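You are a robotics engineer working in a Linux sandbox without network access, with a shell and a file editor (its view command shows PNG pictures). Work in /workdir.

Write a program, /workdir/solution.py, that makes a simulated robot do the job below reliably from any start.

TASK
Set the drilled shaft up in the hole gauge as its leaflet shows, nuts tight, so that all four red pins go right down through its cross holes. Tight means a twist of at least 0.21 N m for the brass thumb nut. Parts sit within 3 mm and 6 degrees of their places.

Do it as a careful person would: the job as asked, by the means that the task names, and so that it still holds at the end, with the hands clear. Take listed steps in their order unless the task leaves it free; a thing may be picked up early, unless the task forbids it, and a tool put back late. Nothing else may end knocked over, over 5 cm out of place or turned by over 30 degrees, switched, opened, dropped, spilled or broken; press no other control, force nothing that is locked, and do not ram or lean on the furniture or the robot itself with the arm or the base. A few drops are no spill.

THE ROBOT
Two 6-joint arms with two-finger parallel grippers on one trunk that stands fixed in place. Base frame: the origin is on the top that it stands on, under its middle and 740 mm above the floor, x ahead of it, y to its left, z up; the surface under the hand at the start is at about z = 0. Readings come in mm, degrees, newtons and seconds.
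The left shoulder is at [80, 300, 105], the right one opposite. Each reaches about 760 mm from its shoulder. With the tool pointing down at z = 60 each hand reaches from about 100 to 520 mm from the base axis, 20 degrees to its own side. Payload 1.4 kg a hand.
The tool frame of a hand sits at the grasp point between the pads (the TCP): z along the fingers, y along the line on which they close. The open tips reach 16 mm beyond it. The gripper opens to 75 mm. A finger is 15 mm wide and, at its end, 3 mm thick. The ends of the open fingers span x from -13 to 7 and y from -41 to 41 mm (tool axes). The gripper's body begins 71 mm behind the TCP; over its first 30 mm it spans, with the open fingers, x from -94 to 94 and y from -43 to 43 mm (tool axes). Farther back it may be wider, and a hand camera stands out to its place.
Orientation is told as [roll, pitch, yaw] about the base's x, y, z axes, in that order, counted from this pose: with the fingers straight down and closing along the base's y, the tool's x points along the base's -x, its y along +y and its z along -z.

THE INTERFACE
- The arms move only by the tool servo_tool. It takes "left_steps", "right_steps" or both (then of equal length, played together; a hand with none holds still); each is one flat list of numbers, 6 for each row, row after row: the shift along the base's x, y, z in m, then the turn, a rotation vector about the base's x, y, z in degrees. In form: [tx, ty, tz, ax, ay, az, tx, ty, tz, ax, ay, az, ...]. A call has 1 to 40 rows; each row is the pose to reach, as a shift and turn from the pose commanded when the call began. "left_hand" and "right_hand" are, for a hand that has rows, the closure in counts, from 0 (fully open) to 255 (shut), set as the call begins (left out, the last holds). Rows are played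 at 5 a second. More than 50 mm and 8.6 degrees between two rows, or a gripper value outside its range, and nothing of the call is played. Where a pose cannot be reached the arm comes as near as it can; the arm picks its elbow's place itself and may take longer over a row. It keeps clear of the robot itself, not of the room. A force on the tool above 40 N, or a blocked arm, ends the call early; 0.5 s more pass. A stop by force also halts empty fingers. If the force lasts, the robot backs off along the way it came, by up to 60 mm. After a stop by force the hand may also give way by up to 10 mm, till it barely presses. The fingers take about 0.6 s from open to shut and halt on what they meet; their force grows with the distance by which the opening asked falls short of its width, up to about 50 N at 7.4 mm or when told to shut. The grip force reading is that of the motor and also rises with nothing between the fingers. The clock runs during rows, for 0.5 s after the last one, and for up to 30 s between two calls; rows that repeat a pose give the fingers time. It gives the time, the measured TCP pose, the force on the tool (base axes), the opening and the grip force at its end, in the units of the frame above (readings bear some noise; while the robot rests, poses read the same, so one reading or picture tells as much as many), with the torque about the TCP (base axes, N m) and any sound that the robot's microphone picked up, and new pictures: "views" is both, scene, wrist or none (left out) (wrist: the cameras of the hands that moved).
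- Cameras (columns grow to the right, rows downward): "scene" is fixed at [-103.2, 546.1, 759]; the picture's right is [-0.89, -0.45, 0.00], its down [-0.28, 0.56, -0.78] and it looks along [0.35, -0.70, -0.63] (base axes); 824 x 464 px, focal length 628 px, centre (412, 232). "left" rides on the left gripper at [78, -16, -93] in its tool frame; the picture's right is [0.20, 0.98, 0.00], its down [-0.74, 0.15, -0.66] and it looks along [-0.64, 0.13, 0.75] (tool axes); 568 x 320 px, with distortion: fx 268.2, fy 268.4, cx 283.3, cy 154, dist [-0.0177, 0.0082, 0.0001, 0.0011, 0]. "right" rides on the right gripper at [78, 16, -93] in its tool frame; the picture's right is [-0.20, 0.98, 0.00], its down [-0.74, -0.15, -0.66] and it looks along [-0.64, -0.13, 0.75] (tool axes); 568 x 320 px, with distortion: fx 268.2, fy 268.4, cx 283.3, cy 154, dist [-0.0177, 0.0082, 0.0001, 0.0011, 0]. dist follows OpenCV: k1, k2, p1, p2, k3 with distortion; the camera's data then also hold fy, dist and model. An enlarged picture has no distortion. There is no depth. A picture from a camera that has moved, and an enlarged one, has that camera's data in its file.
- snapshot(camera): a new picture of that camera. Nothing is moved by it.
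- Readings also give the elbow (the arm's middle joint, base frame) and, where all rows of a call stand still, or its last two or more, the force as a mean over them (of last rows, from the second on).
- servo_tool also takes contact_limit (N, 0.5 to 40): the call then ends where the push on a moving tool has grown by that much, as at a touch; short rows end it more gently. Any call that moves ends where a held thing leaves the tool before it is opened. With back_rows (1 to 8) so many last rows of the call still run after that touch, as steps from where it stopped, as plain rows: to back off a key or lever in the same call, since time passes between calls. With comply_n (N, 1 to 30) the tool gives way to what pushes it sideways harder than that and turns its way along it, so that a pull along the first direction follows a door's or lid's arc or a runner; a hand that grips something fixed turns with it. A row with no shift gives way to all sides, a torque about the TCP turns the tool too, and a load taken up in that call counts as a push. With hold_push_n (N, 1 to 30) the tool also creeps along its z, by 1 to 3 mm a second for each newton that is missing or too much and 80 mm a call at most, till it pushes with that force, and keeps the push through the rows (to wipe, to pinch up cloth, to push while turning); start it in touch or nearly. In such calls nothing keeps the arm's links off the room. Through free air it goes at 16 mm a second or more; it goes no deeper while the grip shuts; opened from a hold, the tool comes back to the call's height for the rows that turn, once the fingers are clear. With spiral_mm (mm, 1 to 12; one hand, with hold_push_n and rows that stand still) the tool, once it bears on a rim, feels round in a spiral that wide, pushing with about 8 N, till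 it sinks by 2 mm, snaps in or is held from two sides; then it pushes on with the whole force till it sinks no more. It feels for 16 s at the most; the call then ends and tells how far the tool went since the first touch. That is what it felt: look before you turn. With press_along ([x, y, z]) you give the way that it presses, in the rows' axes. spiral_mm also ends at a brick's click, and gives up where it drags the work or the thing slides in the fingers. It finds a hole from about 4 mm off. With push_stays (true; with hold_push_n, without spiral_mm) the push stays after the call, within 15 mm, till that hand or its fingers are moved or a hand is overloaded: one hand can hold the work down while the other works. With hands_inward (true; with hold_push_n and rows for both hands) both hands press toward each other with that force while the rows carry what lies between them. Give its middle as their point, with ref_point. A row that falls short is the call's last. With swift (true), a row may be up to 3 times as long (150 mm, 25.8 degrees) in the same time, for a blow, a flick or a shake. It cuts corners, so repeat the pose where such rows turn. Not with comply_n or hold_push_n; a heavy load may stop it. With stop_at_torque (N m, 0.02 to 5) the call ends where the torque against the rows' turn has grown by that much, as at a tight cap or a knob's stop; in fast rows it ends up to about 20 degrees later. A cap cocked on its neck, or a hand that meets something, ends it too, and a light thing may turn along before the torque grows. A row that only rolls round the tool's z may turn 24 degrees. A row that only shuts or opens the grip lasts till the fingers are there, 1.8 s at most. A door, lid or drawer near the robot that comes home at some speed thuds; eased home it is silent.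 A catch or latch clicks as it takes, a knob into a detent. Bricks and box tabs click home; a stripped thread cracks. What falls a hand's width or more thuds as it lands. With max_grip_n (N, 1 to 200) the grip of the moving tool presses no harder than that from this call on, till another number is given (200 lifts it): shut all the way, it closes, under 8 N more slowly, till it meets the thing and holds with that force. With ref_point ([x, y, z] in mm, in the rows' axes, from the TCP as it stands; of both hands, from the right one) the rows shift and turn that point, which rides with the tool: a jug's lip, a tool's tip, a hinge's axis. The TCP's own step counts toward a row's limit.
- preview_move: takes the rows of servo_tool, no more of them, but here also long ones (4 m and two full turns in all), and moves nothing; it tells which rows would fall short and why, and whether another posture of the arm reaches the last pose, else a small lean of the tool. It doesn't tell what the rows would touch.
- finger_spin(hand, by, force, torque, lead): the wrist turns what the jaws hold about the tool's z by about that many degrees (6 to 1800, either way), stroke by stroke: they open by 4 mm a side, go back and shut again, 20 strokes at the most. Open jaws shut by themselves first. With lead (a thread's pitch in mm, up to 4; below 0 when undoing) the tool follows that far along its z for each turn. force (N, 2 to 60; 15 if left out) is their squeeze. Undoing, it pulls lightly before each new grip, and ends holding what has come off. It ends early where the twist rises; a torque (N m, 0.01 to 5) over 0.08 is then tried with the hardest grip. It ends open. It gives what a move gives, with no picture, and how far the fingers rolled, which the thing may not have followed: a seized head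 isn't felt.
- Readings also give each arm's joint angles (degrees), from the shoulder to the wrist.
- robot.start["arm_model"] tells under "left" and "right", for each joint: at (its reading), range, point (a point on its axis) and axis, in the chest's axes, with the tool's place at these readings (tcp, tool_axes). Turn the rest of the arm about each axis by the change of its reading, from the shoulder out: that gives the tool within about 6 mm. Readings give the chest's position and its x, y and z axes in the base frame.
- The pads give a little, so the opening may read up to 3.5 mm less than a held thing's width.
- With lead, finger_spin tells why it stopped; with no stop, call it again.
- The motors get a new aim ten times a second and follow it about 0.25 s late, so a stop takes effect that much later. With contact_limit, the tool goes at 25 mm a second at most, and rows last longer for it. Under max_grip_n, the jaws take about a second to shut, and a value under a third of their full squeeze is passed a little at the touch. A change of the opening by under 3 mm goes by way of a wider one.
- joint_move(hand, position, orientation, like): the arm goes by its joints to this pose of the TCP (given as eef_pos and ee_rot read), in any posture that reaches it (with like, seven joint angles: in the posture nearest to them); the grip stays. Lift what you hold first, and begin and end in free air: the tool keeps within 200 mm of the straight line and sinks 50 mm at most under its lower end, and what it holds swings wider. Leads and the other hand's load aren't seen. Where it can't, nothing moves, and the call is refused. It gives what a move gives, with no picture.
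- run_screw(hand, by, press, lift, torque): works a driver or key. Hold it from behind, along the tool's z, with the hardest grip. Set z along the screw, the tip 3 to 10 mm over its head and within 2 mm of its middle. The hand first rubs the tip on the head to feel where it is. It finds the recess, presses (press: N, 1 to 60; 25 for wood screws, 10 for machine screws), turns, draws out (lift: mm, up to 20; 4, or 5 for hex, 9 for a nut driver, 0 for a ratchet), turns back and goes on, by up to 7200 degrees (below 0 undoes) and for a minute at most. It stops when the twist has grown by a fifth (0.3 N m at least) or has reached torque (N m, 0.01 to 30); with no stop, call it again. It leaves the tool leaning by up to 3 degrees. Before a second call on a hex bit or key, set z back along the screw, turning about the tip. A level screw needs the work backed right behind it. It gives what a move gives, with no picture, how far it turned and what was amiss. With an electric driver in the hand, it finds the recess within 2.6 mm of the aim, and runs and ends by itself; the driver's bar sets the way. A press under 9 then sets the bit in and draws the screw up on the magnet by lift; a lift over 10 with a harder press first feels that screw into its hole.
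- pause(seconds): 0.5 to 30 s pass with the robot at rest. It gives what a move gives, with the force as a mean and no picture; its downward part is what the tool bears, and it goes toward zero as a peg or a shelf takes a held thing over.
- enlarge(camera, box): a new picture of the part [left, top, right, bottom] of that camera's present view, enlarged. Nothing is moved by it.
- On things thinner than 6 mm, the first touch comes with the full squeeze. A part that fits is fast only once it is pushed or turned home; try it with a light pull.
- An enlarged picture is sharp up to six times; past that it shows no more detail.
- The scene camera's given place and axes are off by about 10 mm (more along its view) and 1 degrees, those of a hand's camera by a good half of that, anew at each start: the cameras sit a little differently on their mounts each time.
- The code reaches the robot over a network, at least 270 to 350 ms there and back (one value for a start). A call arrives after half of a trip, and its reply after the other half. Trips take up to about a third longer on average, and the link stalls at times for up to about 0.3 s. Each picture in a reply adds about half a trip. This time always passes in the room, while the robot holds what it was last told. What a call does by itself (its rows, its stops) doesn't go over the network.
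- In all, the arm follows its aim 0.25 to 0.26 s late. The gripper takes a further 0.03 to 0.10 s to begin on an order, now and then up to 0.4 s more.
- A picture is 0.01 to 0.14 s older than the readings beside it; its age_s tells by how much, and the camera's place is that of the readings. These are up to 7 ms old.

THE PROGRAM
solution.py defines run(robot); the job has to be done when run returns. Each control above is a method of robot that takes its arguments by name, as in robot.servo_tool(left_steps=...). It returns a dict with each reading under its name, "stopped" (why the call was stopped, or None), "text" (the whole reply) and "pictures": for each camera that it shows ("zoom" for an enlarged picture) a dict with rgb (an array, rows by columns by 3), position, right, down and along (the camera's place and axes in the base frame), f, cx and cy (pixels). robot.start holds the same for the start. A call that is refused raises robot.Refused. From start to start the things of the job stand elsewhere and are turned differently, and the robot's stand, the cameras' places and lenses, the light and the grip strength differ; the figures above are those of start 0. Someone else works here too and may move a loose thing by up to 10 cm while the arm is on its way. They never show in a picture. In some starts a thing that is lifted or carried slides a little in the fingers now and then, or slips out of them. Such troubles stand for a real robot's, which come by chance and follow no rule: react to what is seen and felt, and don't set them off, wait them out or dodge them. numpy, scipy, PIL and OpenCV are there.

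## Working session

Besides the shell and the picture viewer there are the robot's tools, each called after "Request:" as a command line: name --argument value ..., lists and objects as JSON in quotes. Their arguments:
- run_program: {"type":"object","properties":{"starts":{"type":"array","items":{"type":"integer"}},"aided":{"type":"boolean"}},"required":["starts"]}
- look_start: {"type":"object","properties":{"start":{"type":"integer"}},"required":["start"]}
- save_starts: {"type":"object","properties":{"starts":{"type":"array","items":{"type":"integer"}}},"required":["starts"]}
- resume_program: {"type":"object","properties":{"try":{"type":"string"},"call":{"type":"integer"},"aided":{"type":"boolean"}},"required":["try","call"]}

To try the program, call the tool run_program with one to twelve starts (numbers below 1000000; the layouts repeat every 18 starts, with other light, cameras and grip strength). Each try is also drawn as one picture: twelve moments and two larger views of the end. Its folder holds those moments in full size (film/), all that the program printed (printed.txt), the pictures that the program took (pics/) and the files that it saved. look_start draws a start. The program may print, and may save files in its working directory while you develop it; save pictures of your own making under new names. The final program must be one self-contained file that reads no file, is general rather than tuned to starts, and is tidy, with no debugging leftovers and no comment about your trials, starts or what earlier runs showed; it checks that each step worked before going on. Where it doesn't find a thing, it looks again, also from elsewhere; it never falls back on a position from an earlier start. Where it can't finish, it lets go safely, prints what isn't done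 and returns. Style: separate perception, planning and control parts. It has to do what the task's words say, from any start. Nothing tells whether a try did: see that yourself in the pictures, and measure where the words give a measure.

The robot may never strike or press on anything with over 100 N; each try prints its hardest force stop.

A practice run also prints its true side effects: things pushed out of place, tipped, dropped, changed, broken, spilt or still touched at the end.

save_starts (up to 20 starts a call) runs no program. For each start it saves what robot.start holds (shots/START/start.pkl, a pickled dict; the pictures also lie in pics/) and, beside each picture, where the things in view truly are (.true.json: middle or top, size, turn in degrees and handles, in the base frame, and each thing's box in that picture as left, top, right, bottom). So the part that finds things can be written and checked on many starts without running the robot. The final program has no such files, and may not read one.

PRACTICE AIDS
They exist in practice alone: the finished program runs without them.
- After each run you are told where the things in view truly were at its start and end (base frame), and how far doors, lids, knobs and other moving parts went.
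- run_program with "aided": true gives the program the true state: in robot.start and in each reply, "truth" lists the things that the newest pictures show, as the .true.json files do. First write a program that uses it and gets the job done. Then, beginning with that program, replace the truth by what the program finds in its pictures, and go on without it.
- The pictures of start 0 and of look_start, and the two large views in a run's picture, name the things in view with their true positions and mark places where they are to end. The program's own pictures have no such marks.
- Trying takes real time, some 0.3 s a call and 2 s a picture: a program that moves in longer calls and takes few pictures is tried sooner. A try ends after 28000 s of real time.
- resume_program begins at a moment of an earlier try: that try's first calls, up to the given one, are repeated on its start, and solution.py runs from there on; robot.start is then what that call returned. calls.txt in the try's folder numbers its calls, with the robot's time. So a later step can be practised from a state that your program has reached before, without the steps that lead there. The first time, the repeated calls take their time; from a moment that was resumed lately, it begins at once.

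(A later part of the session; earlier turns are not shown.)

```bash
cd /workdir/dev; cat src/00_head.py src/10_geometry.py src/20_shape.py
```

```text
"""Sets the drilled shaft up in the hole gauge, in the order of its leaflet.

Lengths are in mm and angles in degrees, unless a name says otherwise. A pose is a 4 x 4 matrix.
"""
import copy
import functools
import itertools
from collections import namedtuple

import cv2
import numpy as np
from scipy.optimize import least_squares
from scipy.spatial import ConvexHull
from scipy.spatial.transform import Rotation

cv2.setNumThreads(1)

TRACE = []  #DEV
def trace(*a):  #DEV
    for f in TRACE: f(*a)  #DEV

# ======================================================================================
# Geometry and kinematics
# ======================================================================================

X, Y, Z = np.eye(3)
DOWN = np.diag([-1.0, 1.0, -1.0])       # tool axes with the fingers straight down
JOINT_LOW = np.array([-148.0, -88.0, 2.0, -88.0, 2.0, -118.0])
JOINT_HIGH = np.array([173.0, 118.0, 175.0, 88.0, 178.0, 118.0])
SIDE = {"right": 1, "left": -1}


def rot_x(angle):
    c, s = np.cos(np.radians(angle)), np.sin(np.radians(angle))
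    return np.array([[1, 0, 0], [0, c, -s], [0, s, c]])


def rot_y(angle):
    c, s = np.cos(np.radians(angle)), np.sin(np.radians(angle))
    return np.array([[c, 0, s], [0, 1, 0], [-s, 0, c]])


def rot_z(angle):
    c, s = np.cos(np.radians(angle)), np.sin(np.radians(angle))
    return np.array([[c, -s, 0], [s, c, 0], [0, 0, 1]])


def turn(vector):
    """The rotation matrix of a rotation vector."""
    return cv2.Rodrigues(np.radians(np.asarray(vector, float)))[0]


def turn_vector(rotation):
    return Rotation.from_matrix(rotation).as_rotvec(degrees=True)


def unit(vector):
    vector = np.asarray(vector, float)
    return vector / np.maximum(np.linalg.norm(vector, axis=-1, keepdims=True), 1e-12)


def norm(vector):
    return float(np.linalg.norm(vector))


def ramp(value, low, high):
    return np.clip((value - low) / (high - low), 0, 1)


def angle_between(a, b):
    return float(np.degrees(np.arccos(np.clip(unit(a) @ unit(b), -1, 1))))


def swing(a, b):
    """The smallest rotation that takes direction a to direction b."""
    axis = np.cross(a, b)
    if norm(axis) < 1e-9:
        axis = np.cross(a, X if abs(unit(a)[0]) < 0.9 else Y)
    return turn(unit(axis) * angle_between(a, b))


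def heading(vector):
    return float(np.degrees(np.arctan2(vector[1], vector[0])))


def pose(position=(0, 0, 0), rotation=None):
    result = np.eye(4)
    result[:3, 3] = position
    if rotation is not None:
        result[:3, :3] = rotation
    return result


def inverse(frame):
    return pose(-frame[:3, :3].T @ frame[:3, 3], frame[:3, :3].T)


def carry(frame, points):
    """Points given in a frame, as seen from that frame's parent."""
    return np.asarray(points, float) @ frame[:3, :3].T + frame[:3, 3]


def shifted(frame, shift):
    return pose(shift) @ frame


def small_move(move):
    """The pose of six numbers: a shift, then a rotation vector."""
    return pose(move[:3], turn(move[3:]))


def as_move(frame):
    return np.r_[frame[:3, 3], turn_vector(frame[:3, :3])]


def blend(a, b, share):
    change = turn_vector(b[:3, :3] @ a[:3, :3].T)
    return pose(a[:3, 3] + share * (b[:3, 3] - a[:3, 3]), turn(share * change) @ a[:3, :3])


def spread(shift, angle, frame=None):
    """Covariance of a small move with these deviations along and about the axes of frame."""
    result = np.diag(np.r_[np.broadcast_to(shift, 3), np.broadcast_to(angle, 3)] ** 2.0)
    return result if frame is None else carry_spread(frame, result)


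def carry_spread(frame, covariance):
    """A covariance of small moves of frame, told in the axes of that frame's parent."""
    rotation, (x, y, z) = frame[:3, :3], np.radians(frame[:3, 3])
    adjoint = np.zeros((6, 6))
    adjoint[:3, :3] = adjoint[3:, 3:] = rotation
    adjoint[:3, 3:] = np.array([[0, -z, y], [z, 0, -x], [-y, x, 0]]) @ rotation
    return adjoint @ covariance @ adjoint.T


def line_distances(points, a, b):
    shares = np.clip((points - a) @ (b - a) / norm(b - a) ** 2, 0, 1)
    return np.linalg.norm(points - a - np.multiply.outer(shares, b - a), axis=-1)


def arm_frames(side, joints):
    """Poses of the shoulder, the elbow, the wrist's two joints and the tool."""
    sign = SIDE[side]
    rotation = rot_z(sign * joints[0])
    position = np.array([60.0, -300.0 * sign, 105.0]) + 20 * rotation[:, 0]
    frames = []
    for step, link in ((rot_y(joints[1]), (0, 0, 264)), (rot_y(joints[2] - 90), (245, 0, 60)),
                       (rot_y(joints[3] - 90), (0, 0, -74)),
                       (rot_x(sign * (90 - joints[4])) @ rot_z(-sign * joints[5]), (-44, 0, -166.3))):
        rotation = rotation @ step
        frames.append(pose(position, rotation))
        position = position + rotation @ link
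    return frames + [pose(position, rotation @ DOWN)]


def tool_pose(side, joints):
    return arm_frames(side, joints)[-1]


def solve_joints(side, tool):
    """The six joint angles for a tool pose, elbow up; None where the arm is too short."""
    sign = SIDE[side]
    wrist = carry(tool, (-44, 0, -166.3)) - (60, -300 * sign, 105)
    base = heading(wrist)
    m = rot_z(-base) @ tool[:3, :3] @ DOWN
    pitch, lean, roll = np.degrees([np.arctan2(m[0, 2], m[2, 2]), -np.arcsin(np.clip(m[1, 2], -1, 1)),
                                    np.arctan2(m[1, 0], m[1, 1])])
    ahead, _, up = rot_z(-base) @ wrist - 20 * X + rot_y(pitch) @ (74 * Z)
    upper, fore = 264.0, np.hypot(245, 60)
    cosine = (ahead ** 2 + up ** 2 - upper ** 2 - fore ** 2) / (2 * upper * fore)
    if abs(cosine) > 1:
        return None
    bend = np.arccos(cosine)
    shoulder = np.degrees(np.arctan2(ahead, up) - np.arctan2(fore * np.sin(bend), upper + fore * cosine))
    elbow = np.degrees(bend + np.arctan2(60, 245))
    return np.array([sign * base, shoulder, elbow, pitch - shoulder - elbow + 180, 90 - sign * lean, -sign * roll])


def joint_margin(joints):
    return float(min((joints - JOINT_LOW).min(), (JOINT_HIGH - joints).min()))


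# ======================================================================================
# Perception: shapes, pictures and the fitting of shapes to edges
# ======================================================================================

def hues(colours):
    """Red less green and green less blue, in hundredths of the brightness."""
    r, g, b = np.moveaxis(colours, -1, 0)
    return 100 * (r - g) / (r + g + b + 30), 100 * (g - b) / (r + g + b + 30)


def teal(colours):
    return ramp(-hues(colours)[0], 2.5, 8)


def red(colours):
    warm, yellowish = hues(colours)
    return ramp(warm - np.abs(yellowish), 5, 13)


def yellow(colours):
    return ramp(hues(colours)[1], 1.5, 6)


def wood(colours):
    return ramp(hues(colours)[1], 1.2, 3.5)


def unwooden(colours):
    return 1 - wood(colours)


def slate(colours):
    warm, yellowish = hues(colours)
    return ramp(-yellowish, 0.8, 2.2) * ramp(warm, -6, -3)


def bright(colours):
    return ramp(colours.mean(-1) / np.median(colours.mean(-1)), 1.15, 1.4) * (1 - teal(colours))


def brass(colours):
    return np.maximum(yellow(colours), bright(colours))


def lit(colours):
    return ramp(colours.mean(-1), 40, 120)


OUTLINE_TINTS = [None, teal, red, yellow, lit]


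class Shape:
    """The edges that a rigid thing shows, and the convex solids with which it hides others."""

    def __init__(self, tint=None, pitch=2.0, roughness=0.4):
        self.tint, self.pitch, self.roughness = OUTLINE_TINTS.index(tint), pitch, roughness
        self.creases = np.empty((0, 14))    # point, tangent, two face normals, weight, tint
        self.cones, self.solids, self.corners = [], [], np.empty((0, 3))

    def add(self, points, tangents, normal_a, normal_b, weight, tinted):
        columns = [np.broadcast_to(c, points.shape) for c in (points, tangents, normal_a, normal_b)]
        flags = np.broadcast_to([weight, tinted * self.tint], (len(points), 2))
        self.creases = np.vstack([self.creases, np.hstack(columns + [flags])])

    def _shares(self, length, least=2):
        count = max(least, int(length / self.pitch + 0.37))
        return (np.arange(count)[:, None] + 0.5) / count

    def edge(self, a, b, normal_a, normal_b, weight=1.0):
        a, b = np.asarray(a, float), np.asarray(b, float)
        trim = min(0.8 / norm(b - a), 0.2)
        shares = trim + (1 - 2 * trim) * self._shares(norm(b - a))
        self.add(a + shares * (b - a), unit(b - a), unit(normal_a), unit(normal_b), weight, True)

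    def ring(self, frame, radius, height, normal_a, normal_b, weight=1.0, tinted=False):
        """A circle about frame's z; its faces' normals are given as (radial, axial)."""
        angles = 2 * np.pi * self._shares(2 * np.pi * radius, 12)
        radial = np.cos(angles) * frame[:3, 0] + np.sin(angles) * frame[:3, 1]
        axis = frame[:3, 2]
        normals = [unit(n[0] * radial + n[1] * axis) for n in (normal_a, normal_b)]
        self.add(frame[:3, 3] + radius * radial + height * axis, np.cross(axis, radial), *normals, weight, tinted)

    def solid(self, corners):
        corners = np.asarray(corners, float)
        planes = ConvexHull(corners).equations
        self.solids.append(planes[np.unique(planes.round(4), axis=0, return_index=True)[1]])
        self.corners = np.vstack([self.corners, corners])

    def prism(self, frame, outline, low, high, weight=1.0):
        """Edges of an anticlockwise outline drawn out along frame's z."""
        outline = np.asarray(outline, float)
        axis = frame[:3, 2]
        bottom, top = (carry(frame, np.c_[outline, np.full(len(outline), h)]) for h in (low, high))
        normals = unit(np.cross(np.roll(bottom, -1, axis=0) - bottom, axis))
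        for i in range(len(outline)):
            self.edge(bottom[i - 1], bottom[i], normals[i - 1], -axis, weight)
            self.edge(top[i - 1], top[i], normals[i - 1], axis, weight)
            self.edge(bottom[i], top[i], normals[i - 1], normals[i], weight)

    def block(self, low, high, foot=1.0):
        """A box; foot weighs its lower edges, which shadows blur where it stands on something."""
        first = len(self.creases)
        self.prism(pose(), [(low[0], low[1]), (high[0], low[1]), (high[0], high[1]), (low[0], high[1])],
                   low[2], high[2])
        added = self.creases[first:]
        added[added[:, 2] < low[2] + 0.01, 12] *= foot
        self.solid(list(itertools.product(*zip(low, high))))

    def lathe(self, frame, profile, weight=1.0, tinted=False):
        """A body of revolution; the profile runs upward as (radius, height) from axis to axis."""
        profile = np.asarray(profile, float)
        steps = np.diff(profile, axis=0)
        normals = unit(np.c_[steps[:, 1], -steps[:, 0]])
        for i, (radius, height) in enumerate(profile[1:-1]):
            hollow = steps[i, 0] * steps[i + 1, 1] < steps[i, 1] * steps[i + 1, 0]
            self.ring(frame, radius, height, normals[i], normals[i + 1], weight * (0.3 if hollow else 1),
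                      tinted and not hollow)
        angles = np.radians(np.arange(0, 360, 30.0))
        for (r0, z0), (r1, z1) in zip(profile[:-1], profile[1:]):
            if z1 - z0 > 1.6:
                self.cones.append((frame, r0, z0, r1, z1, weight, tinted * self.tint))
                self.solid(carry(frame, [(r * np.cos(a), r * np.sin(a), z)
                                         for r, z in ((max(r0, 0.1), z0), (max(r1, 0.1), z1)) for a in angles]))

    def join(self, other, frame):
        creases = other.creases.copy()
        creases[:, :12] = (creases[:, :12].reshape(-1, 3) @ frame[:3, :3].T).reshape(-1, 12)
        creases[:, :3] += frame[:3, 3]
        self.creases = np.vstack([self.creases, creases])
        self.cones += [(frame @ cone[0],) + cone[1:] for cone in other.cones]
        self.solids += [planes @ inverse(frame) for planes in other.solids]
        self.corners = np.vstack([self.corners, carry(frame, other.corners)])

    def edges_from(self, eye):
        """Rows of point, tangent, outward direction, weight and the tint that ends there."""
        c = self.creases
        view = unit(eye - c[:, :3])
        facing = np.c_[np.sum(view * c[:, 6:9], 1), np.sum(view * c[:, 9:12], 1)]
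        outline = facing.min(1) < 0.02
        rows = [np.c_[c[:, :6], c[:, 6:9] + c[:, 9:12], c[:, 12] * np.where(outline, 1, 0.5),
                      c[:, 13] * outline][facing.max(1) > 0.02]]
        for frame, r0, z0, r1, z1, weight, tint in self.cones:
            ex, ey, ez = carry(inverse(frame), eye)
            cosine = (r0 + (r1 - r0) / (z1 - z0) * (ez - z0)) / max(np.hypot(ex, ey), 1e-6)
            if abs(cosine) >= 1:
                continue
            shares = 0.05 + 0.9 * self._shares(z1 - z0)
            for angle in np.arctan2(ey, ex) + np.array([-1, 1]) * np.arccos(cosine):
                radial = np.cos(angle) * frame[:3, 0] + np.sin(angle) * frame[:3, 1]
                a, b = (frame[:3, 3] + r * radial + z * frame[:3, 2] for r, z in ((r0, z0), (r1, z1)))
                rest = np.r_[unit(b - a), radial, weight, tint]
                rows.append(np.c_[a + shares * (b - a), np.tile(rest, (len(shares), 1))])
        return np.vstack(rows)

    def hides(self, eye, points, margin):
        """Which points (in the shape's own frame) lie behind it, grown by margin, as seen from eye."""
        hidden = np.zeros(len(points), bool)
        rays = points - eye
        for planes in self.solids:
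            rate = rays @ planes[:, :3].T
            rate[np.abs(rate) < 1e-9] = 1e-9
            share = (margin - planes[:, 3] - planes[:, :3] @ eye) / rate
            enter = np.where(rate < 0, share, 0).max(1)
            hidden |= enter < np.where(rate > 0, share, 1).min(1)
        return hidden


class Picture:
    """A picture with its lens; points are given in the camera's axes (right, down, along)."""

    def __init__(self, data, cast=np.ones(3)):
        self.rgb = np.minimum(np.asarray(data["rgb"])[..., :3] / cast, 255 / max(cast)).astype(np.float32)
        self.size = np.array(self.rgb.shape[1::-1])
        self.focal = np.array([data["f"], data.get("fy", data["f"])], float)
        self.centre = np.array([data["cx"], data["cy"]], float) - 0.5
        self.dist = np.asarray(data.get("dist", np.zeros(5)), float)

    def colour_cast(self):
        """The camera's colour gains, taking most of the picture for grey."""
        pixels = cv2.blur(self.rgb, (5, 5)).reshape(-1, 3)
        pixels = pixels[(pixels.min(1) > 25) & (pixels.max(1) < 245)]
        return np.median(pixels / pixels.mean(1, keepdims=True), axis=0)

    def _distort(self, flat):
        k1, k2, p1, p2, k3 = self.dist
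        x, y = flat[..., 0], flat[..., 1]
        r2 = np.minimum(x * x + y * y, 3.0)
        scale = 1 + r2 * (k1 + r2 * (k2 + r2 * k3))
        return np.stack([x * scale + 2 * p1 * x * y + p2 * (r2 + 2 * x * x),
                         y * scale + p1 * (r2 + 2 * y * y) + 2 * p2 * x * y], -1)

    def project(self, points):
        points = np.asarray(points, float)
        flat = np.clip(points[..., :2] / np.maximum(points[..., 2:], 1e-3), -9, 9)
        return self._distort(flat) * self.focal + self.centre

    def rays(self, pixels):
        flat = bent = (np.asarray(pixels, float) - self.centre) / self.focal
        for _ in range(3):
            flat = flat + bent - self._distort(flat)
        return np.concatenate([flat, np.ones_like(flat[..., :1])], -1)

    def contains(self, pixels, border=0):
        return np.all((pixels >= border) & (pixels <= self.size - 1 - border), axis=-1)

    def sample(self, pixels):
        pixels = np.asarray(pixels, np.float32)
        return cv2.remap(self.rgb, pixels[..., 0], pixels[..., 1], cv2.INTER_LINEAR, borderMode=cv2.BORDER_REPLICATE)


def mean_picture(pictures):
    mean = copy.copy(pictures[0])
    mean.rgb = np.mean([picture.rgb for picture in pictures], axis=0)
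    return mean


class Fit:
    """A shape's pose before a camera, its covariance (own axes) and how well the edges agree."""

    def __init__(self, place, covariance, score=0.0, support=0.0, seen=0.0):
        self.pose, self.covariance = place, covariance
        self.score, self.support, self.seen = score, support, seen

    def doubt(self, point=(0, 0, 0)):
        """Largest deviation of the place of a point of the shape."""
        moved = carry_spread(pose(-np.asarray(point, float)), self.covariance)
        return float(np.sqrt(np.linalg.eigvalsh(moved[:3, :3])[-1]))


class EdgeMatches:
    """For the visible edge points of a shape, the strongest picture edges across each of them."""

    CANDIDATES = 3

    def __init__(self, shape, place, pictures, covers, reach):
        eye = inverse(place)[:3, 3]
        edges = shape.edges_from(eye)
        points = carry(place, edges[:, :3])
        free = ~shape.hides(eye, edges[:, :3], -0.3) & (points[:, 2] > 15)
        total = max(edges[free, 9].sum(), 1e-6)
        for cover, cover_place, margin in covers:
            back = inverse(cover_place)
            free[free] = ~cover.hides(back[:3, 3], carry(back, points[free]), margin)
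        parts = []
        for picture in sorted(pictures, key=lambda p: -p.focal[0]):
            inside = free & picture.contains(picture.project(points), 3)
            if inside.any():
                parts.append(self._search(place, picture, edges[inside], reach))
                free &= ~inside
        self.count = sum(len(part[0]) for part in parts)
        if self.count:
            (self.points, self.planes, self.offsets, self.strengths, self.weights, self.scales,
             self.spans) = (np.concatenate(column) for column in zip(*parts))
            self.seen = self.weights.sum() / total

    def _search(self, place, picture, edges, reach):
        points = carry(place, edges[:, :3])
        pixels = picture.project(points)
        along = unit(picture.project(carry(place, edges[:, :3] + 0.1 * edges[:, 3:6])) - pixels)
        across = along[:, ::-1] * (-1, 1)
        outward = picture.project(carry(place, edges[:, :3] + 0.1 * edges[:, 6:9])) - pixels
        across *= np.where(np.sum(across * outward, 1) < 0, -1, 1)[:, None]
        scales = picture.focal[0] / points[:, 2]
        span = float(np.clip(reach * np.median(scales), 2.0, 120.0))
        step = max(0.5, span / 30)
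        offsets = step * np.arange(-int(span / step) - 5, int(span / step) + 6)
        lines = pixels[:, None] + offsets[:, None] * across[:, None]
        colours = sum(picture.sample(lines + side * along[:, None]) for side in (-1.2, 0, 1.2)) / 3
        change = np.zeros(colours.shape[:2], np.float32)
        change[:, 2:-2] = np.linalg.norm(colours[:, 4:] + colours[:, 3:-1] - colours[:, 1:-3] - colours[:, :-4], axis=2)
        strength = change / (change + 30 + 0.15 * colours.mean(2))
        strength *= change > 9
        for index in np.unique(edges[edges[:, 10] > 0, 10]):
            rows = edges[:, 10] == index
            tint = OUTLINE_TINTS[int(index)](colours[rows])
            drop = (tint[:, :-10] + tint[:, 2:-8] - tint[:, 8:-2] - tint[:, 10:]) / 2
            strength[rows, 5:-5] *= np.clip(0.15 + 1.5 * drop, 0.03, 1)
        middle = change[:, 5:-5]
        before, after = change[:, 4:-6], change[:, 6:-4]
        peaks = np.where((middle >= before) & (middle > after) & picture.contains(lines[:, 5:-5], 1),
                         strength[:, 5:-5], 0)
        best = np.argsort(-peaks, axis=1)[:, :self.CANDIDATES]
        fraction = 0.5 * (before - after) / np.minimum(before - 2 * middle + after, -1e-6)
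        found = offsets[5:-5][best] + step * np.clip(np.take_along_axis(fraction, best, 1), -1, 1)
        # Each search line is turned into a plane through the eye, so that residuals need no lens.
        planes = unit(np.cross(points, edges[:, 3:6] @ place[:3, :3].T))
        per_pixel = np.sum(planes * (picture.rays(pixels + across) - picture.rays(pixels)), 1)
        planes /= np.where(np.abs(per_pixel) < 1e-9, 1e-9, per_pixel)[:, None]
        return (edges[:, :3], planes, found, np.take_along_axis(peaks, best, 1), edges[:, 9], scales,
                np.full(len(edges), span))

    def linearise(self, place):
        """Offsets of the shape's edges along the search lines, and their change with a small move."""
        points = carry(place, self.points)
        now = np.sum(self.planes * points, 1) / points[:, 2]
        slope = ((self.planes - now[:, None] * Z) / points[:, 2:]) @ place[:3, :3]
        return now, np.c_[slope, np.radians(np.cross(self.points, slope))]

    def weigh(self, now, width):
        """Residuals to the likeliest candidates, and the belief in each of them."""
        misses = self.offsets - now[:, None]
        likely = self.strengths / (1 + (misses / width[:, None]) ** 2) ** 2
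        best = likely.argmax(1)[:, None]
        return np.take_along_axis(misses, best, 1)[:, 0], likely.max(1)


def fit_shape(shape, guess, covariance, pictures, covers=(), reaches=(4, 2, 1, 0.5), begin=None):
    """Moves a shape from its guessed pose before the camera onto the edges in the pictures.

    covers lists (shape, pose, margin) of what may hide it; reaches are the search distances by round.
    """
    place = guess if begin is None else begin
    prior = np.linalg.inv(covariance)
    for reach in reaches:
        matches = EdgeMatches(shape, place, pictures, covers, reach)
        if matches.count < 6:
            return Fit(guess, covariance)
        for share in (0.8, 0.55, 0.35, 0.25):
            now, slopes = matches.linearise(place)
            width = np.maximum(share * matches.spans, 0.7)
            misses, belief = matches.weigh(now, width)
            weights = matches.weights * belief / (width ** 2 + (0.15 * matches.scales) ** 2)
            information = slopes.T @ (slopes * weights[:, None]) + prior
            pull = slopes.T @ (weights * misses) - prior @ as_move(inverse(guess) @ place)
            place = place @ small_move(np.linalg.solve(information, pull))
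    belief = matches.weigh(matches.linearise(place)[0], np.maximum(1.2, shape.roughness * matches.scales))[1]
    support = float(matches.weights @ np.minimum(belief / 0.4, 1))
    return Fit(place, np.linalg.inv(information), support / matches.weights.sum(), support, matches.seen)
```

```bash
cd /workdir/dev; cat src/25_hand.py src/30_parts.py
```

```text
# ======================================================================================
# Perception: the robot's own hands and arms
# ======================================================================================

OPEN = 75.0
MOUNTS = {"right": small_move([77.9, 15.75, -93.5, -29.44, -36.2, 96.93]),
          "left": small_move([77.7, -16.25, -94.7, -34.25, -27.9, 74.75])}
# Sections of a finger: place along the tool's z, far end along its x, thickness.
FINGER = np.array([(14.0, -8.0, 3.0), (-13.4, -32.0, 7.7), (-50.8, -72.0, 23.3), (-64.0, -85.0, 23.3)])
FINGER_FRONT = 6.3
FINGER_TIP = np.array([(FINGER_FRONT, 0, 16), (0, 0, 16), (-9.8, 0, 12)])


def finger_shape(opening):
    """The edges of the fingers that the hand's camera sees, and the solids that block its view."""
    shape = Shape(pitch=1.5)
    for sign in (1, -1):
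        def corner(x, y, z):
            return np.array([x, sign * (y + opening / 2), z])
        tip, tip_out, heel = corner(6.2, -0.5, 13.4), corner(6.2, 3.0, 13.4), corner(-8.1, -0.3, 10.9)
        kink, shoulder, root = corner(6.3, 7.7, -13.4), corner(6.3, 23.3, -50.8), corner(6.3, 23.3, -63.0)
        inward, outward = -sign * Y, sign * Y + 0.3 * Z
        shape.edge(tip_out, kink, X, outward)
        shape.edge(kink + 0.05 * (shoulder - kink), shoulder + 0.05 * (kink - shoulder), X, outward)
        shape.edge(shoulder - 2 * Z, root + 2 * Z, X, sign * Y)
        shape.edge(tip, tip_out, X, Z, 2)
        shape.edge(tip - 6 * Z + 0.35 * sign * Y, corner(6.5, 3.1, -50.6), X, inward, 0.4)
        shape.edge(tip, heel, inward, Z)
        shape.edge(heel, corner(-46.5, 1.9, -32.3), inward, 0.7 * Z - X)
        if sign > 0:
            shape.edge(root - 2 * Y, root - 16 * Y, X, -Z)
    return shape


def finger_cover(opening):
    cover = Shape()
    for sign in (1, -1):
        for sections in zip(FINGER, FINGER[1:]):
            cover.solid([(x, sign * (opening / 2 + y), z) for z, back, thickness in sections
                         for x in (back, FINGER_FRONT) for y in ((14 - z) / 30 - 0.4, thickness)])
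    cover.solid(list(itertools.product((-94, 9), (-48, 48), (-100, -62))))
    return cover


@functools.lru_cache(maxsize=None)
def hand_spheres(opening):
    """Spheres (middle, radius) that wrap the hand, in the tool's frame."""
    rows = []
    for z in (16, 12, 7, 1, -6, -13, -21, -30, -40, -51, -62):
        back, thickness = (np.interp(-z, -FINGER[:, 0], FINGER[:, k]) for k in (1, 2))
        if z == 16:
            back = 0
        places = np.linspace(back, FINGER_FRONT, 2 + int((FINGER_FRONT - back) / (6 + (16 - z) / 8)))
        for x, y, sign in itertools.product(places, (0, thickness), (1, -1)):
            rows.append((x, sign * (opening / 2 + y), z, 0.05 * (16 - z)))
    rows += [(x, y, -86, 22) for x in (-76, -44, -12) for y in (-28, 0, 28)]
    rows += [(-44, 0, -115, 42), (15, 0, -108, 16), (45, 0, -102, 16), (80, -12, -96, 24), (80, 12, -96, 24)]
    return np.array(rows, float)


class ArmModel:
    """Where a hand and its camera truly are, and the motor angles that take them to a place."""

    # Joint offsets, sag of four joints per N m, move of the arm's foot, move of the camera.
    USUAL = np.r_[0, 0, -1, 0, 0, 0, 0.04, 0.25, 0.1, 0.3, 0, 0, 0, 0, -1, 0, np.zeros(6)]
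    SPREAD = np.r_[[2] * 6, 0.04, 0.15, 0.15, 0.3, 12, 12, 6, 1, 1, 1, [0.6] * 3, [0.2] * 3]

    def __init__(self, side):
        self.side = side
        self.foot = np.array([60.0, -300.0 * SIDE[side], 0.0])
        self.seen_mount = MOUNTS[side]
        self.setbacks = []      # tool poses at which a step has failed
        self._set(self.USUAL)

    def _set(self, errors):
        self.offsets, self.sag = errors[:6], errors[6:10]
        self.stand = pose(self.foot) @ small_move(errors[10:16]) @ pose(-self.foot)
        self.stand_back = inverse(self.stand)
        self.mount = self.seen_mount @ small_move(errors[16:])

    def _bend(self, joints):
        _, shoulder, elbow, wrist, lean, _ = np.radians(joints)
        pitch = shoulder + elbow + wrist
        at_wrist = 1.7 * np.sin(pitch)
        at_elbow = at_wrist + 5.3 * np.sin(shoulder + elbow - 0.24)
        loads = (at_elbow + 8.8 * np.sin(shoulder), at_elbow, at_wrist, -0.6 * np.cos(lean) * np.cos(pitch))
        bend = self.offsets.copy()
        bend[1:5] += self.sag * loads
        return bend

    def tool(self, joints):
        return self.stand @ tool_pose(self.side, joints + self._bend(joints))

    def camera(self, joints):
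        return self.tool(joints) @ self.mount

    def joints(self, tool, margin=-np.inf):
        """Motor angles for a tool pose; None unless all are at least margin inside their ranges."""
        true = solve_joints(self.side, self.stand_back @ tool)
        if true is None:
            return None
        joints = true - self._bend(true - self._bend(true - self.offsets))
        return joints if joint_margin(joints) >= margin else None

    def room(self, joints, carried, obstacles, table=0.0):
        """The least gap around the wrist and the spheres that it carries (given in the tool's frame).

        The robot keeps the hand off its own arm by bounds that it does not tell; that gap counts half.
        """
        shoulder, elbow, wrist, roll, tool = (self.stand @ f for f in arm_frames(self.side, joints + self._bend(joints)))
        spheres = np.vstack([np.c_[carry(tool, carried[:, :3]), carried[:, 3]],
                             np.r_[wrist[:3, 3], 45], np.r_[roll[:3, 3], 48]])
        foot = carry(self.stand, self.foot)
        own = min((line_distances(spheres[:, :3], a, b) - spheres[:, 3]).min() - bound
                  for a, b, bound in ((foot, foot + 70 * Z, 96), (shoulder[:3, 3], elbow[:3, 3], 52)))
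        return min(obstacles.clearance(spheres, table), own / 2)

    def find_mount(self, picture):
        """Places the camera on the hand by the open fingers in its picture; gives the fit's score."""
        shape, usual = finger_shape(OPEN), MOUNTS[self.side]
        doubt = spread((3.5, 4.0, 6.5), 0.5, usual)
        fits = [fit_shape(shape, inverse(usual), doubt, [picture], (), (6, 3, 1.5), inverse(usual @ pose(shift)))
                for shift in itertools.product((-5, 5), (-8, 0, 8), (-6, 6))]
        best = fit_shape(shape, inverse(usual), doubt, [picture], (), (2, 1, 0.6),
                         max(fits, key=lambda fit: fit.support).pose)
        self.mount = self.seen_mount = inverse(best.pose)
        return best.score

    def calibrate(self, landmark, sightings, movable):
        """Fits the arm's errors to sightings (motor angles, pose before the camera) of a landmark.

        Gives the landmark's pose, which may slide on the table if movable, and the misfit.
        """
        def moved(scaled):
            x, y, yaw = scaled[-3:] * (40, 40, 6) * movable
            return landmark @ pose((x, y, 0), rot_z(yaw))

        def misses(scaled):
            self._set(self.USUAL + scaled[:-3] * self.SPREAD)
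            place = moved(scaled)
            moves = [as_move(inverse(self.camera(joints) @ seen) @ place) for joints, seen in sightings]
            return np.r_[(np.array(moves) / (0.7, 0.7, 0.7, 0.25, 0.25, 0.25)).ravel(), scaled]

        scaled = np.zeros(len(self.USUAL) + 3)
        for loss in ("linear", "soft_l1"):
            scaled = least_squares(misses, scaled, loss=loss, f_scale=2, ftol=1e-3, max_nfev=15).x
        return moved(scaled), float(np.median(np.abs(misses(scaled)[:6 * len(sightings)])))


# ======================================================================================
# The parts of the gauge: how they look, lie and may be gripped, and where they belong
# ======================================================================================

PLATE = 18.0                    # height of the base's top
BAR_LEVEL = PLATE + 35          # height of the posts
STUDS, DOWELS, PIN_HOLES = (101.1, -101.1), (61.2, -61.2), (13, -13, 39, -39)
ALONG_X = pose(rotation=np.array([Y, Z, X]).T)

# A way of lying: the footprint (half sizes, at a level) that a tint then fills, and poses that share it.
Lie = namedtuple("Lie", "tint level footprint poses fallen", defaults=[False])
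# A place in the gauge: how far above it the part first touches, and the points that must meet.
Seat = namedtuple("Seat", "name kind pose entry feelers")


class Grip:
    """The tool's pose in the part's frame, the width between the fingers and a penalty."""

    def __init__(self, tool, width, cost):
        self.tool, self.width, self.cost = tool, width, cost


class Kind:
    """A kind of thing; twins are the turns after which it is the same as before."""

    def __init__(self, name, count, shape, boxes, lies, twins=(), grips=(), spheres=()):
        self.name, self.count, self.shape, self.boxes, self.lies = name, count, shape, boxes, lies
        self.twins = [pose(rotation=twin) for twin in twins]
        self.grips, self.spheres = grips, np.array(spheres, float)
        self.middle = (shape.corners.min(0) + shape.corners.max(0)) / 2
        self.size = float(np.linalg.norm(shape.corners - self.middle, axis=1).max())
        self.heart = carry(inverse(lies[0].poses[0]), lies[0].level * Z)


def grip_at(bite, closing, tilt, width, place, cost=0.0):
    """A grip from above, tilted about its closing axis, with the point bite at place in the tool."""
    ahead = turn(np.multiply(closing, tilt)) @ -Z
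    rotation = np.array([np.cross(closing, ahead), closing, ahead]).T
    return Grip(pose(bite - rotation @ place, rotation), width, cost)


def lying(middle, rotation, height, span):
    """Poses with the point middle at a height, turned about the upright through a span of angles."""
    return [pose(height * Z, rot_z(yaw) @ rotation) @ pose(-middle) for yaw in range(0, span, 30)]


def make_base():
    shape = Shape(teal, 2.5)
    shape.block((-125, -44.85, 2.4), (125, 44.85, PLATE), 0.5)
    boxes = [((-125, -45, 0), (125, 45, PLATE), 0)]
    for x in STUDS:
        top = BAR_LEVEL + 24.2
        shape.lathe(pose((x, 0, 0)), [(0, PLATE), (10, PLATE), (10, BAR_LEVEL - 1.6), (8.4, BAR_LEVEL),
                                      (4, BAR_LEVEL), (4, top - 1), (3, top), (0, top)])
        boxes += [((x - 10, -10, 0), (x + 10, 10, BAR_LEVEL), 10), ((x - 4, -4, 0), (x + 4, 4, top), 4)]
    for x, y in itertools.product(DOWELS, (13, -13)):
        shape.lathe(pose((x, y, PLATE)), [(0, 0), (2.95, 0), (2.95, 8), (2.35, 8.6), (0, 8.6)])
        boxes.append(((x - 3, y - 3, 0), (x + 3, y + 3, PLATE + 8.6), 3))
    return Kind("base", 1, shape, boxes, [Lie(teal, 12, (125, 45), [pose()])])


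def make_holder():
    shape = Shape(None, 2.5)
    shape.block((-40, -40, 0), (40, 40, 35), 0.5)
    return Kind("pin holder", 1, shape, [((-41, -41, 0), (41, 41, 35), 0)], [Lie(wood, 22, (42, 42), [pose()])])


def make_vee():
    shape = Shape(None, 1.5)
    half = [(0, 0), (23, 0), (23, 30), (11, 30), (0, 19)]
    shape.prism(ALONG_X, half[1:] + [(-y, z) for y, z in half[3:0:-1]], -10, 10)
    for sign in (1, -1):
        shape.solid([(x, sign * y, z) for x in (-10, 10) for y, z in half])
    middle = 15 * Z
    lies = [Lie(slate, height, (27, 27), lying(middle, rotation, height, span), rotation[2, 2] < 1)
            for rotation, height, span in ((rot_x(0), 15, 180), (rot_y(90), 10, 360), (rot_x(90), 23, 360),
                                           (rot_x(180), 15, 180))]
    grips = [grip_at(middle, closing, tilt, width, (-2, 0, 8), cost)
             for closing, width, cost in ((Y, 46, 0), (X, 20, 3)) for tilt in range(-180, 180, 15)]
    spheres = [(x, y, z, 5) for x in (-6, 6) for y in (-19, -6, 6, 19) for z in (5, 25)]
    return Kind("vee block", 2, shape, [((-10, -23, 0), (10, 23, 30), 0)], lies, (rot_z(0), rot_z(180)), grips, spheres)


def make_shaft():
    shape = Shape(lit, 2.5)
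    half = [(5, 73.8), (4, 73.8), (4, 90), (0, 90)]
    shape.lathe(ALONG_X, [(r, -x) for r, x in half[::-1]] + half)
    angles = np.radians(np.arange(15, 360, 30.0))
    radial = np.c_[np.cos(angles), np.sin(angles), 0 * angles]
    for x, sign in itertools.product(PIN_HOLES, (1, -1)):
        rim = 1.6 * radial + np.sqrt(25 - (1.6 * radial[:, 1:2]) ** 2) * sign * Z
        outward = unit(rim * (0, 1, 1))
        shape.add(rim + x * X, unit(np.cross(outward, radial)), outward, -outward - 0.1 * radial, 2, True)
    lies = [Lie(unwooden, 21, (68, 4.5), [pose((x, 0, 21)) for x in range(-21, 22, 7)]),
            Lie(bright, 5, (90, 4.5), [pose(5 * Z, rot_x(roll)) for roll in range(0, 180, 30)], True)]
    grips = [grip_at(0 * Z, Y, tilt, 10, (-2, 0, depth), cost) for tilt in (0, 15, -15) for depth, cost in ((6, 0), (11, 8))]
    grips = [Grip(pose(rotation=rot_x(roll)) @ grip.tool, 10, grip.cost) for grip in grips for roll in range(-90, 90, 10)]
    twins = [rot_z(yaw) @ rot_x(roll) for yaw in (0, 180) for roll in (0, 180)]
    return Kind("shaft", 1, shape, [((-90, -5, -5), (90, 5, 5), 0)], lies, twins, grips,
                [(x, 0, 0, 5) for x in np.linspace(-86, 86, 19)])


def make_bar():
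    shape = Shape(yellow, 2.5)
    shape.prism(pose(), [(-116, -14), (116, -14), (116, 14), (-116, 14)], 0, 12)
    shape.solid(list(itertools.product((-116, 116), (-14, 14), (0, 10.3))))
    for x, radius in [(x, 1.78) for x in PIN_HOLES] + [(x, 4.28) for x in STUDS]:
        shape.ring(pose(x * X), radius + 1.4, 12, (0, 1), (-1, 1))
        shape.ring(pose(x * X), radius, 10.6, (-1, 1), (-1, 0))
    grips = [grip_at(6 * Z, Y, tilt, 28, (-1, 0, 10)) for tilt in (0, 10, -10, 20, -20)]
    return Kind("bar", 1, shape, [((-116, -14, 0), (116, 14, 12), 0)], [Lie(yellow, 9, (116, 14), [pose()])],
                (rot_z(0), rot_z(180)), grips, [(x, y, 6, 6) for x in np.linspace(-111, 111, 21) for y in (-9, 9)])


def make_nut():
    shape = Shape(None, 1.5, 0.8)
    shape.lathe(pose(), [(0, 7), (14.6, 7), (14.6, 16), (0, 16)])
    shape.lathe(pose(), [(0, 0), (8, 0), (8, 7), (0, 7)], 0.5)
    shape.ring(pose(), 4.9, 16, (0, 1), (-1, 1))
    shape.ring(pose(), 4.9, 0, (0, -1), (-1, -1))
    lies = [Lie(brass, 13, (14, 14), [pose()]), Lie(brass, 8, (14, 14), [pose(16 * Z, rot_x(180))], True)]
    grips = [grip_at(11.5 * Z, Y, tilt, 29.5, (0, 0, 7.5)) for tilt in (0, 15, -15, 30, -30)]
    spheres = [(9 * np.cos(a), 9 * np.sin(a), 11, 6) for a in np.arange(8) * np.pi / 4] + [(0, 0, 7, 7)]
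    return Kind("thumb nut", 2, shape, [((-15, -15, 0), (15, 15, 16), 15)], lies,
                [rot_z(yaw) for yaw in range(0, 360, 15)], grips, spheres)


def make_pin():
    shape = Shape(red, 1.2)
    shape.lathe(pose(), [(0, 0), (6, 0), (7, 1), (7, 19), (6, 20), (0, 20)], tinted=True)
    shape.lathe(pose(), [(0, -30), (0.4, -30), (1.4, -25.6), (1.4, 0), (0, 0)], 0.5)
    lies = [Lie(red, 45, (8, 8), [pose(35 * Z)]), Lie(red, 7, (8, 8), lying(10 * Z, rot_y(90), 7, 360))]
    grips = [grip_at(10 * Z, Y, tilt, 14, (-1, 0, 9)) for tilt in (0, -15, 15, -30, 30)]
    for tilt, sign in itertools.product((55, 62, 70, 80, 90, 105, 120), (1, -1)):
        # A lying pin is gripped as deeply as the table lets the fingertips, or less for a hand that leans.
        down = rot_y(sign * (90 - tilt)) @ Z
        side = (3 * down[0] - 1) * X
        depth = ((FINGER_TIP - side) @ down).max() - 6.4
        grips += [grip_at(11 * Z, Y, sign * tilt, 14, side + (depth + less) / down[2] * Z, 6 * less)
                  for less in ((0, 2.5) if 70 < tilt < 120 else (0,))]
    spheres = [(0, 0, z, 7) for z in (5, 15)] + [(0, 0, z, 2) for z in (-7, -14, -21, -28)]
    return Kind("pin", 4, shape, [((-7, -7, 0), (7, 7, 20), 7), ((-1.5, -1.5, -30), (1.5, 1.5, 0), 1.5)], lies,
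                [rot_z(yaw) for yaw in range(0, 360, 15)], grips, spheres)


BASE, HOLDER, VEE, SHAFT, BAR, NUT, PIN = (
    make() for make in (make_base, make_holder, make_vee, make_shaft, make_bar, make_nut, make_pin))
LOOSE_KINDS = (HOLDER, BAR, SHAFT, VEE, NUT, PIN)
SHAFT_REST = ((-72, -20, -21), (72, 20, -12), 0), ((-72, -20, -21), (-50, 20, 2), 0), ((50, -20, -21), (72, 20, 2), 0)
STEPS = [[Seat("vee block %d" % (i + 1), VEE, pose((x, 0, PLATE)), 8.6, (13 * Y, -13 * Y)) for i, x in enumerate(DOWELS)],
         [Seat("shaft", SHAFT, pose((0, 0, PLATE + 26.07)), 12, [(x, 0, z) for x in DOWELS for z in (-7, 7)])],
         [Seat("bar", BAR, pose(BAR_LEVEL * Z), 24.2, [x * X for x in STUDS])],
         [Seat("thumb nut %d" % (i + 1), NUT, pose((x, 0, BAR_LEVEL + 12)), 12.2, (0 * Z, 16 * Z))
          for i, x in enumerate(STUDS)],
         [Seat("pin %d" % (i + 1), PIN, pose((x, 0, BAR_LEVEL + 12)), 30, (-30 * Z, -10 * Z))
          for i, x in enumerate(PIN_HOLES)]]
SEATS = [seat for step in STEPS for seat in step]


def misfit(seat, place):
    """How far a part, at a pose in the gauge's frame, is beside its seat and how far above it."""
    misses = min((carry(place, seat.feelers) - carry(seat.pose @ twin, seat.feelers) for twin in seat.kind.twins),
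                 key=lambda misses: misses.std(0).sum())
    return float(np.linalg.norm(misses[:, :2], axis=1).max()), float(misses[:, 2].max())
```

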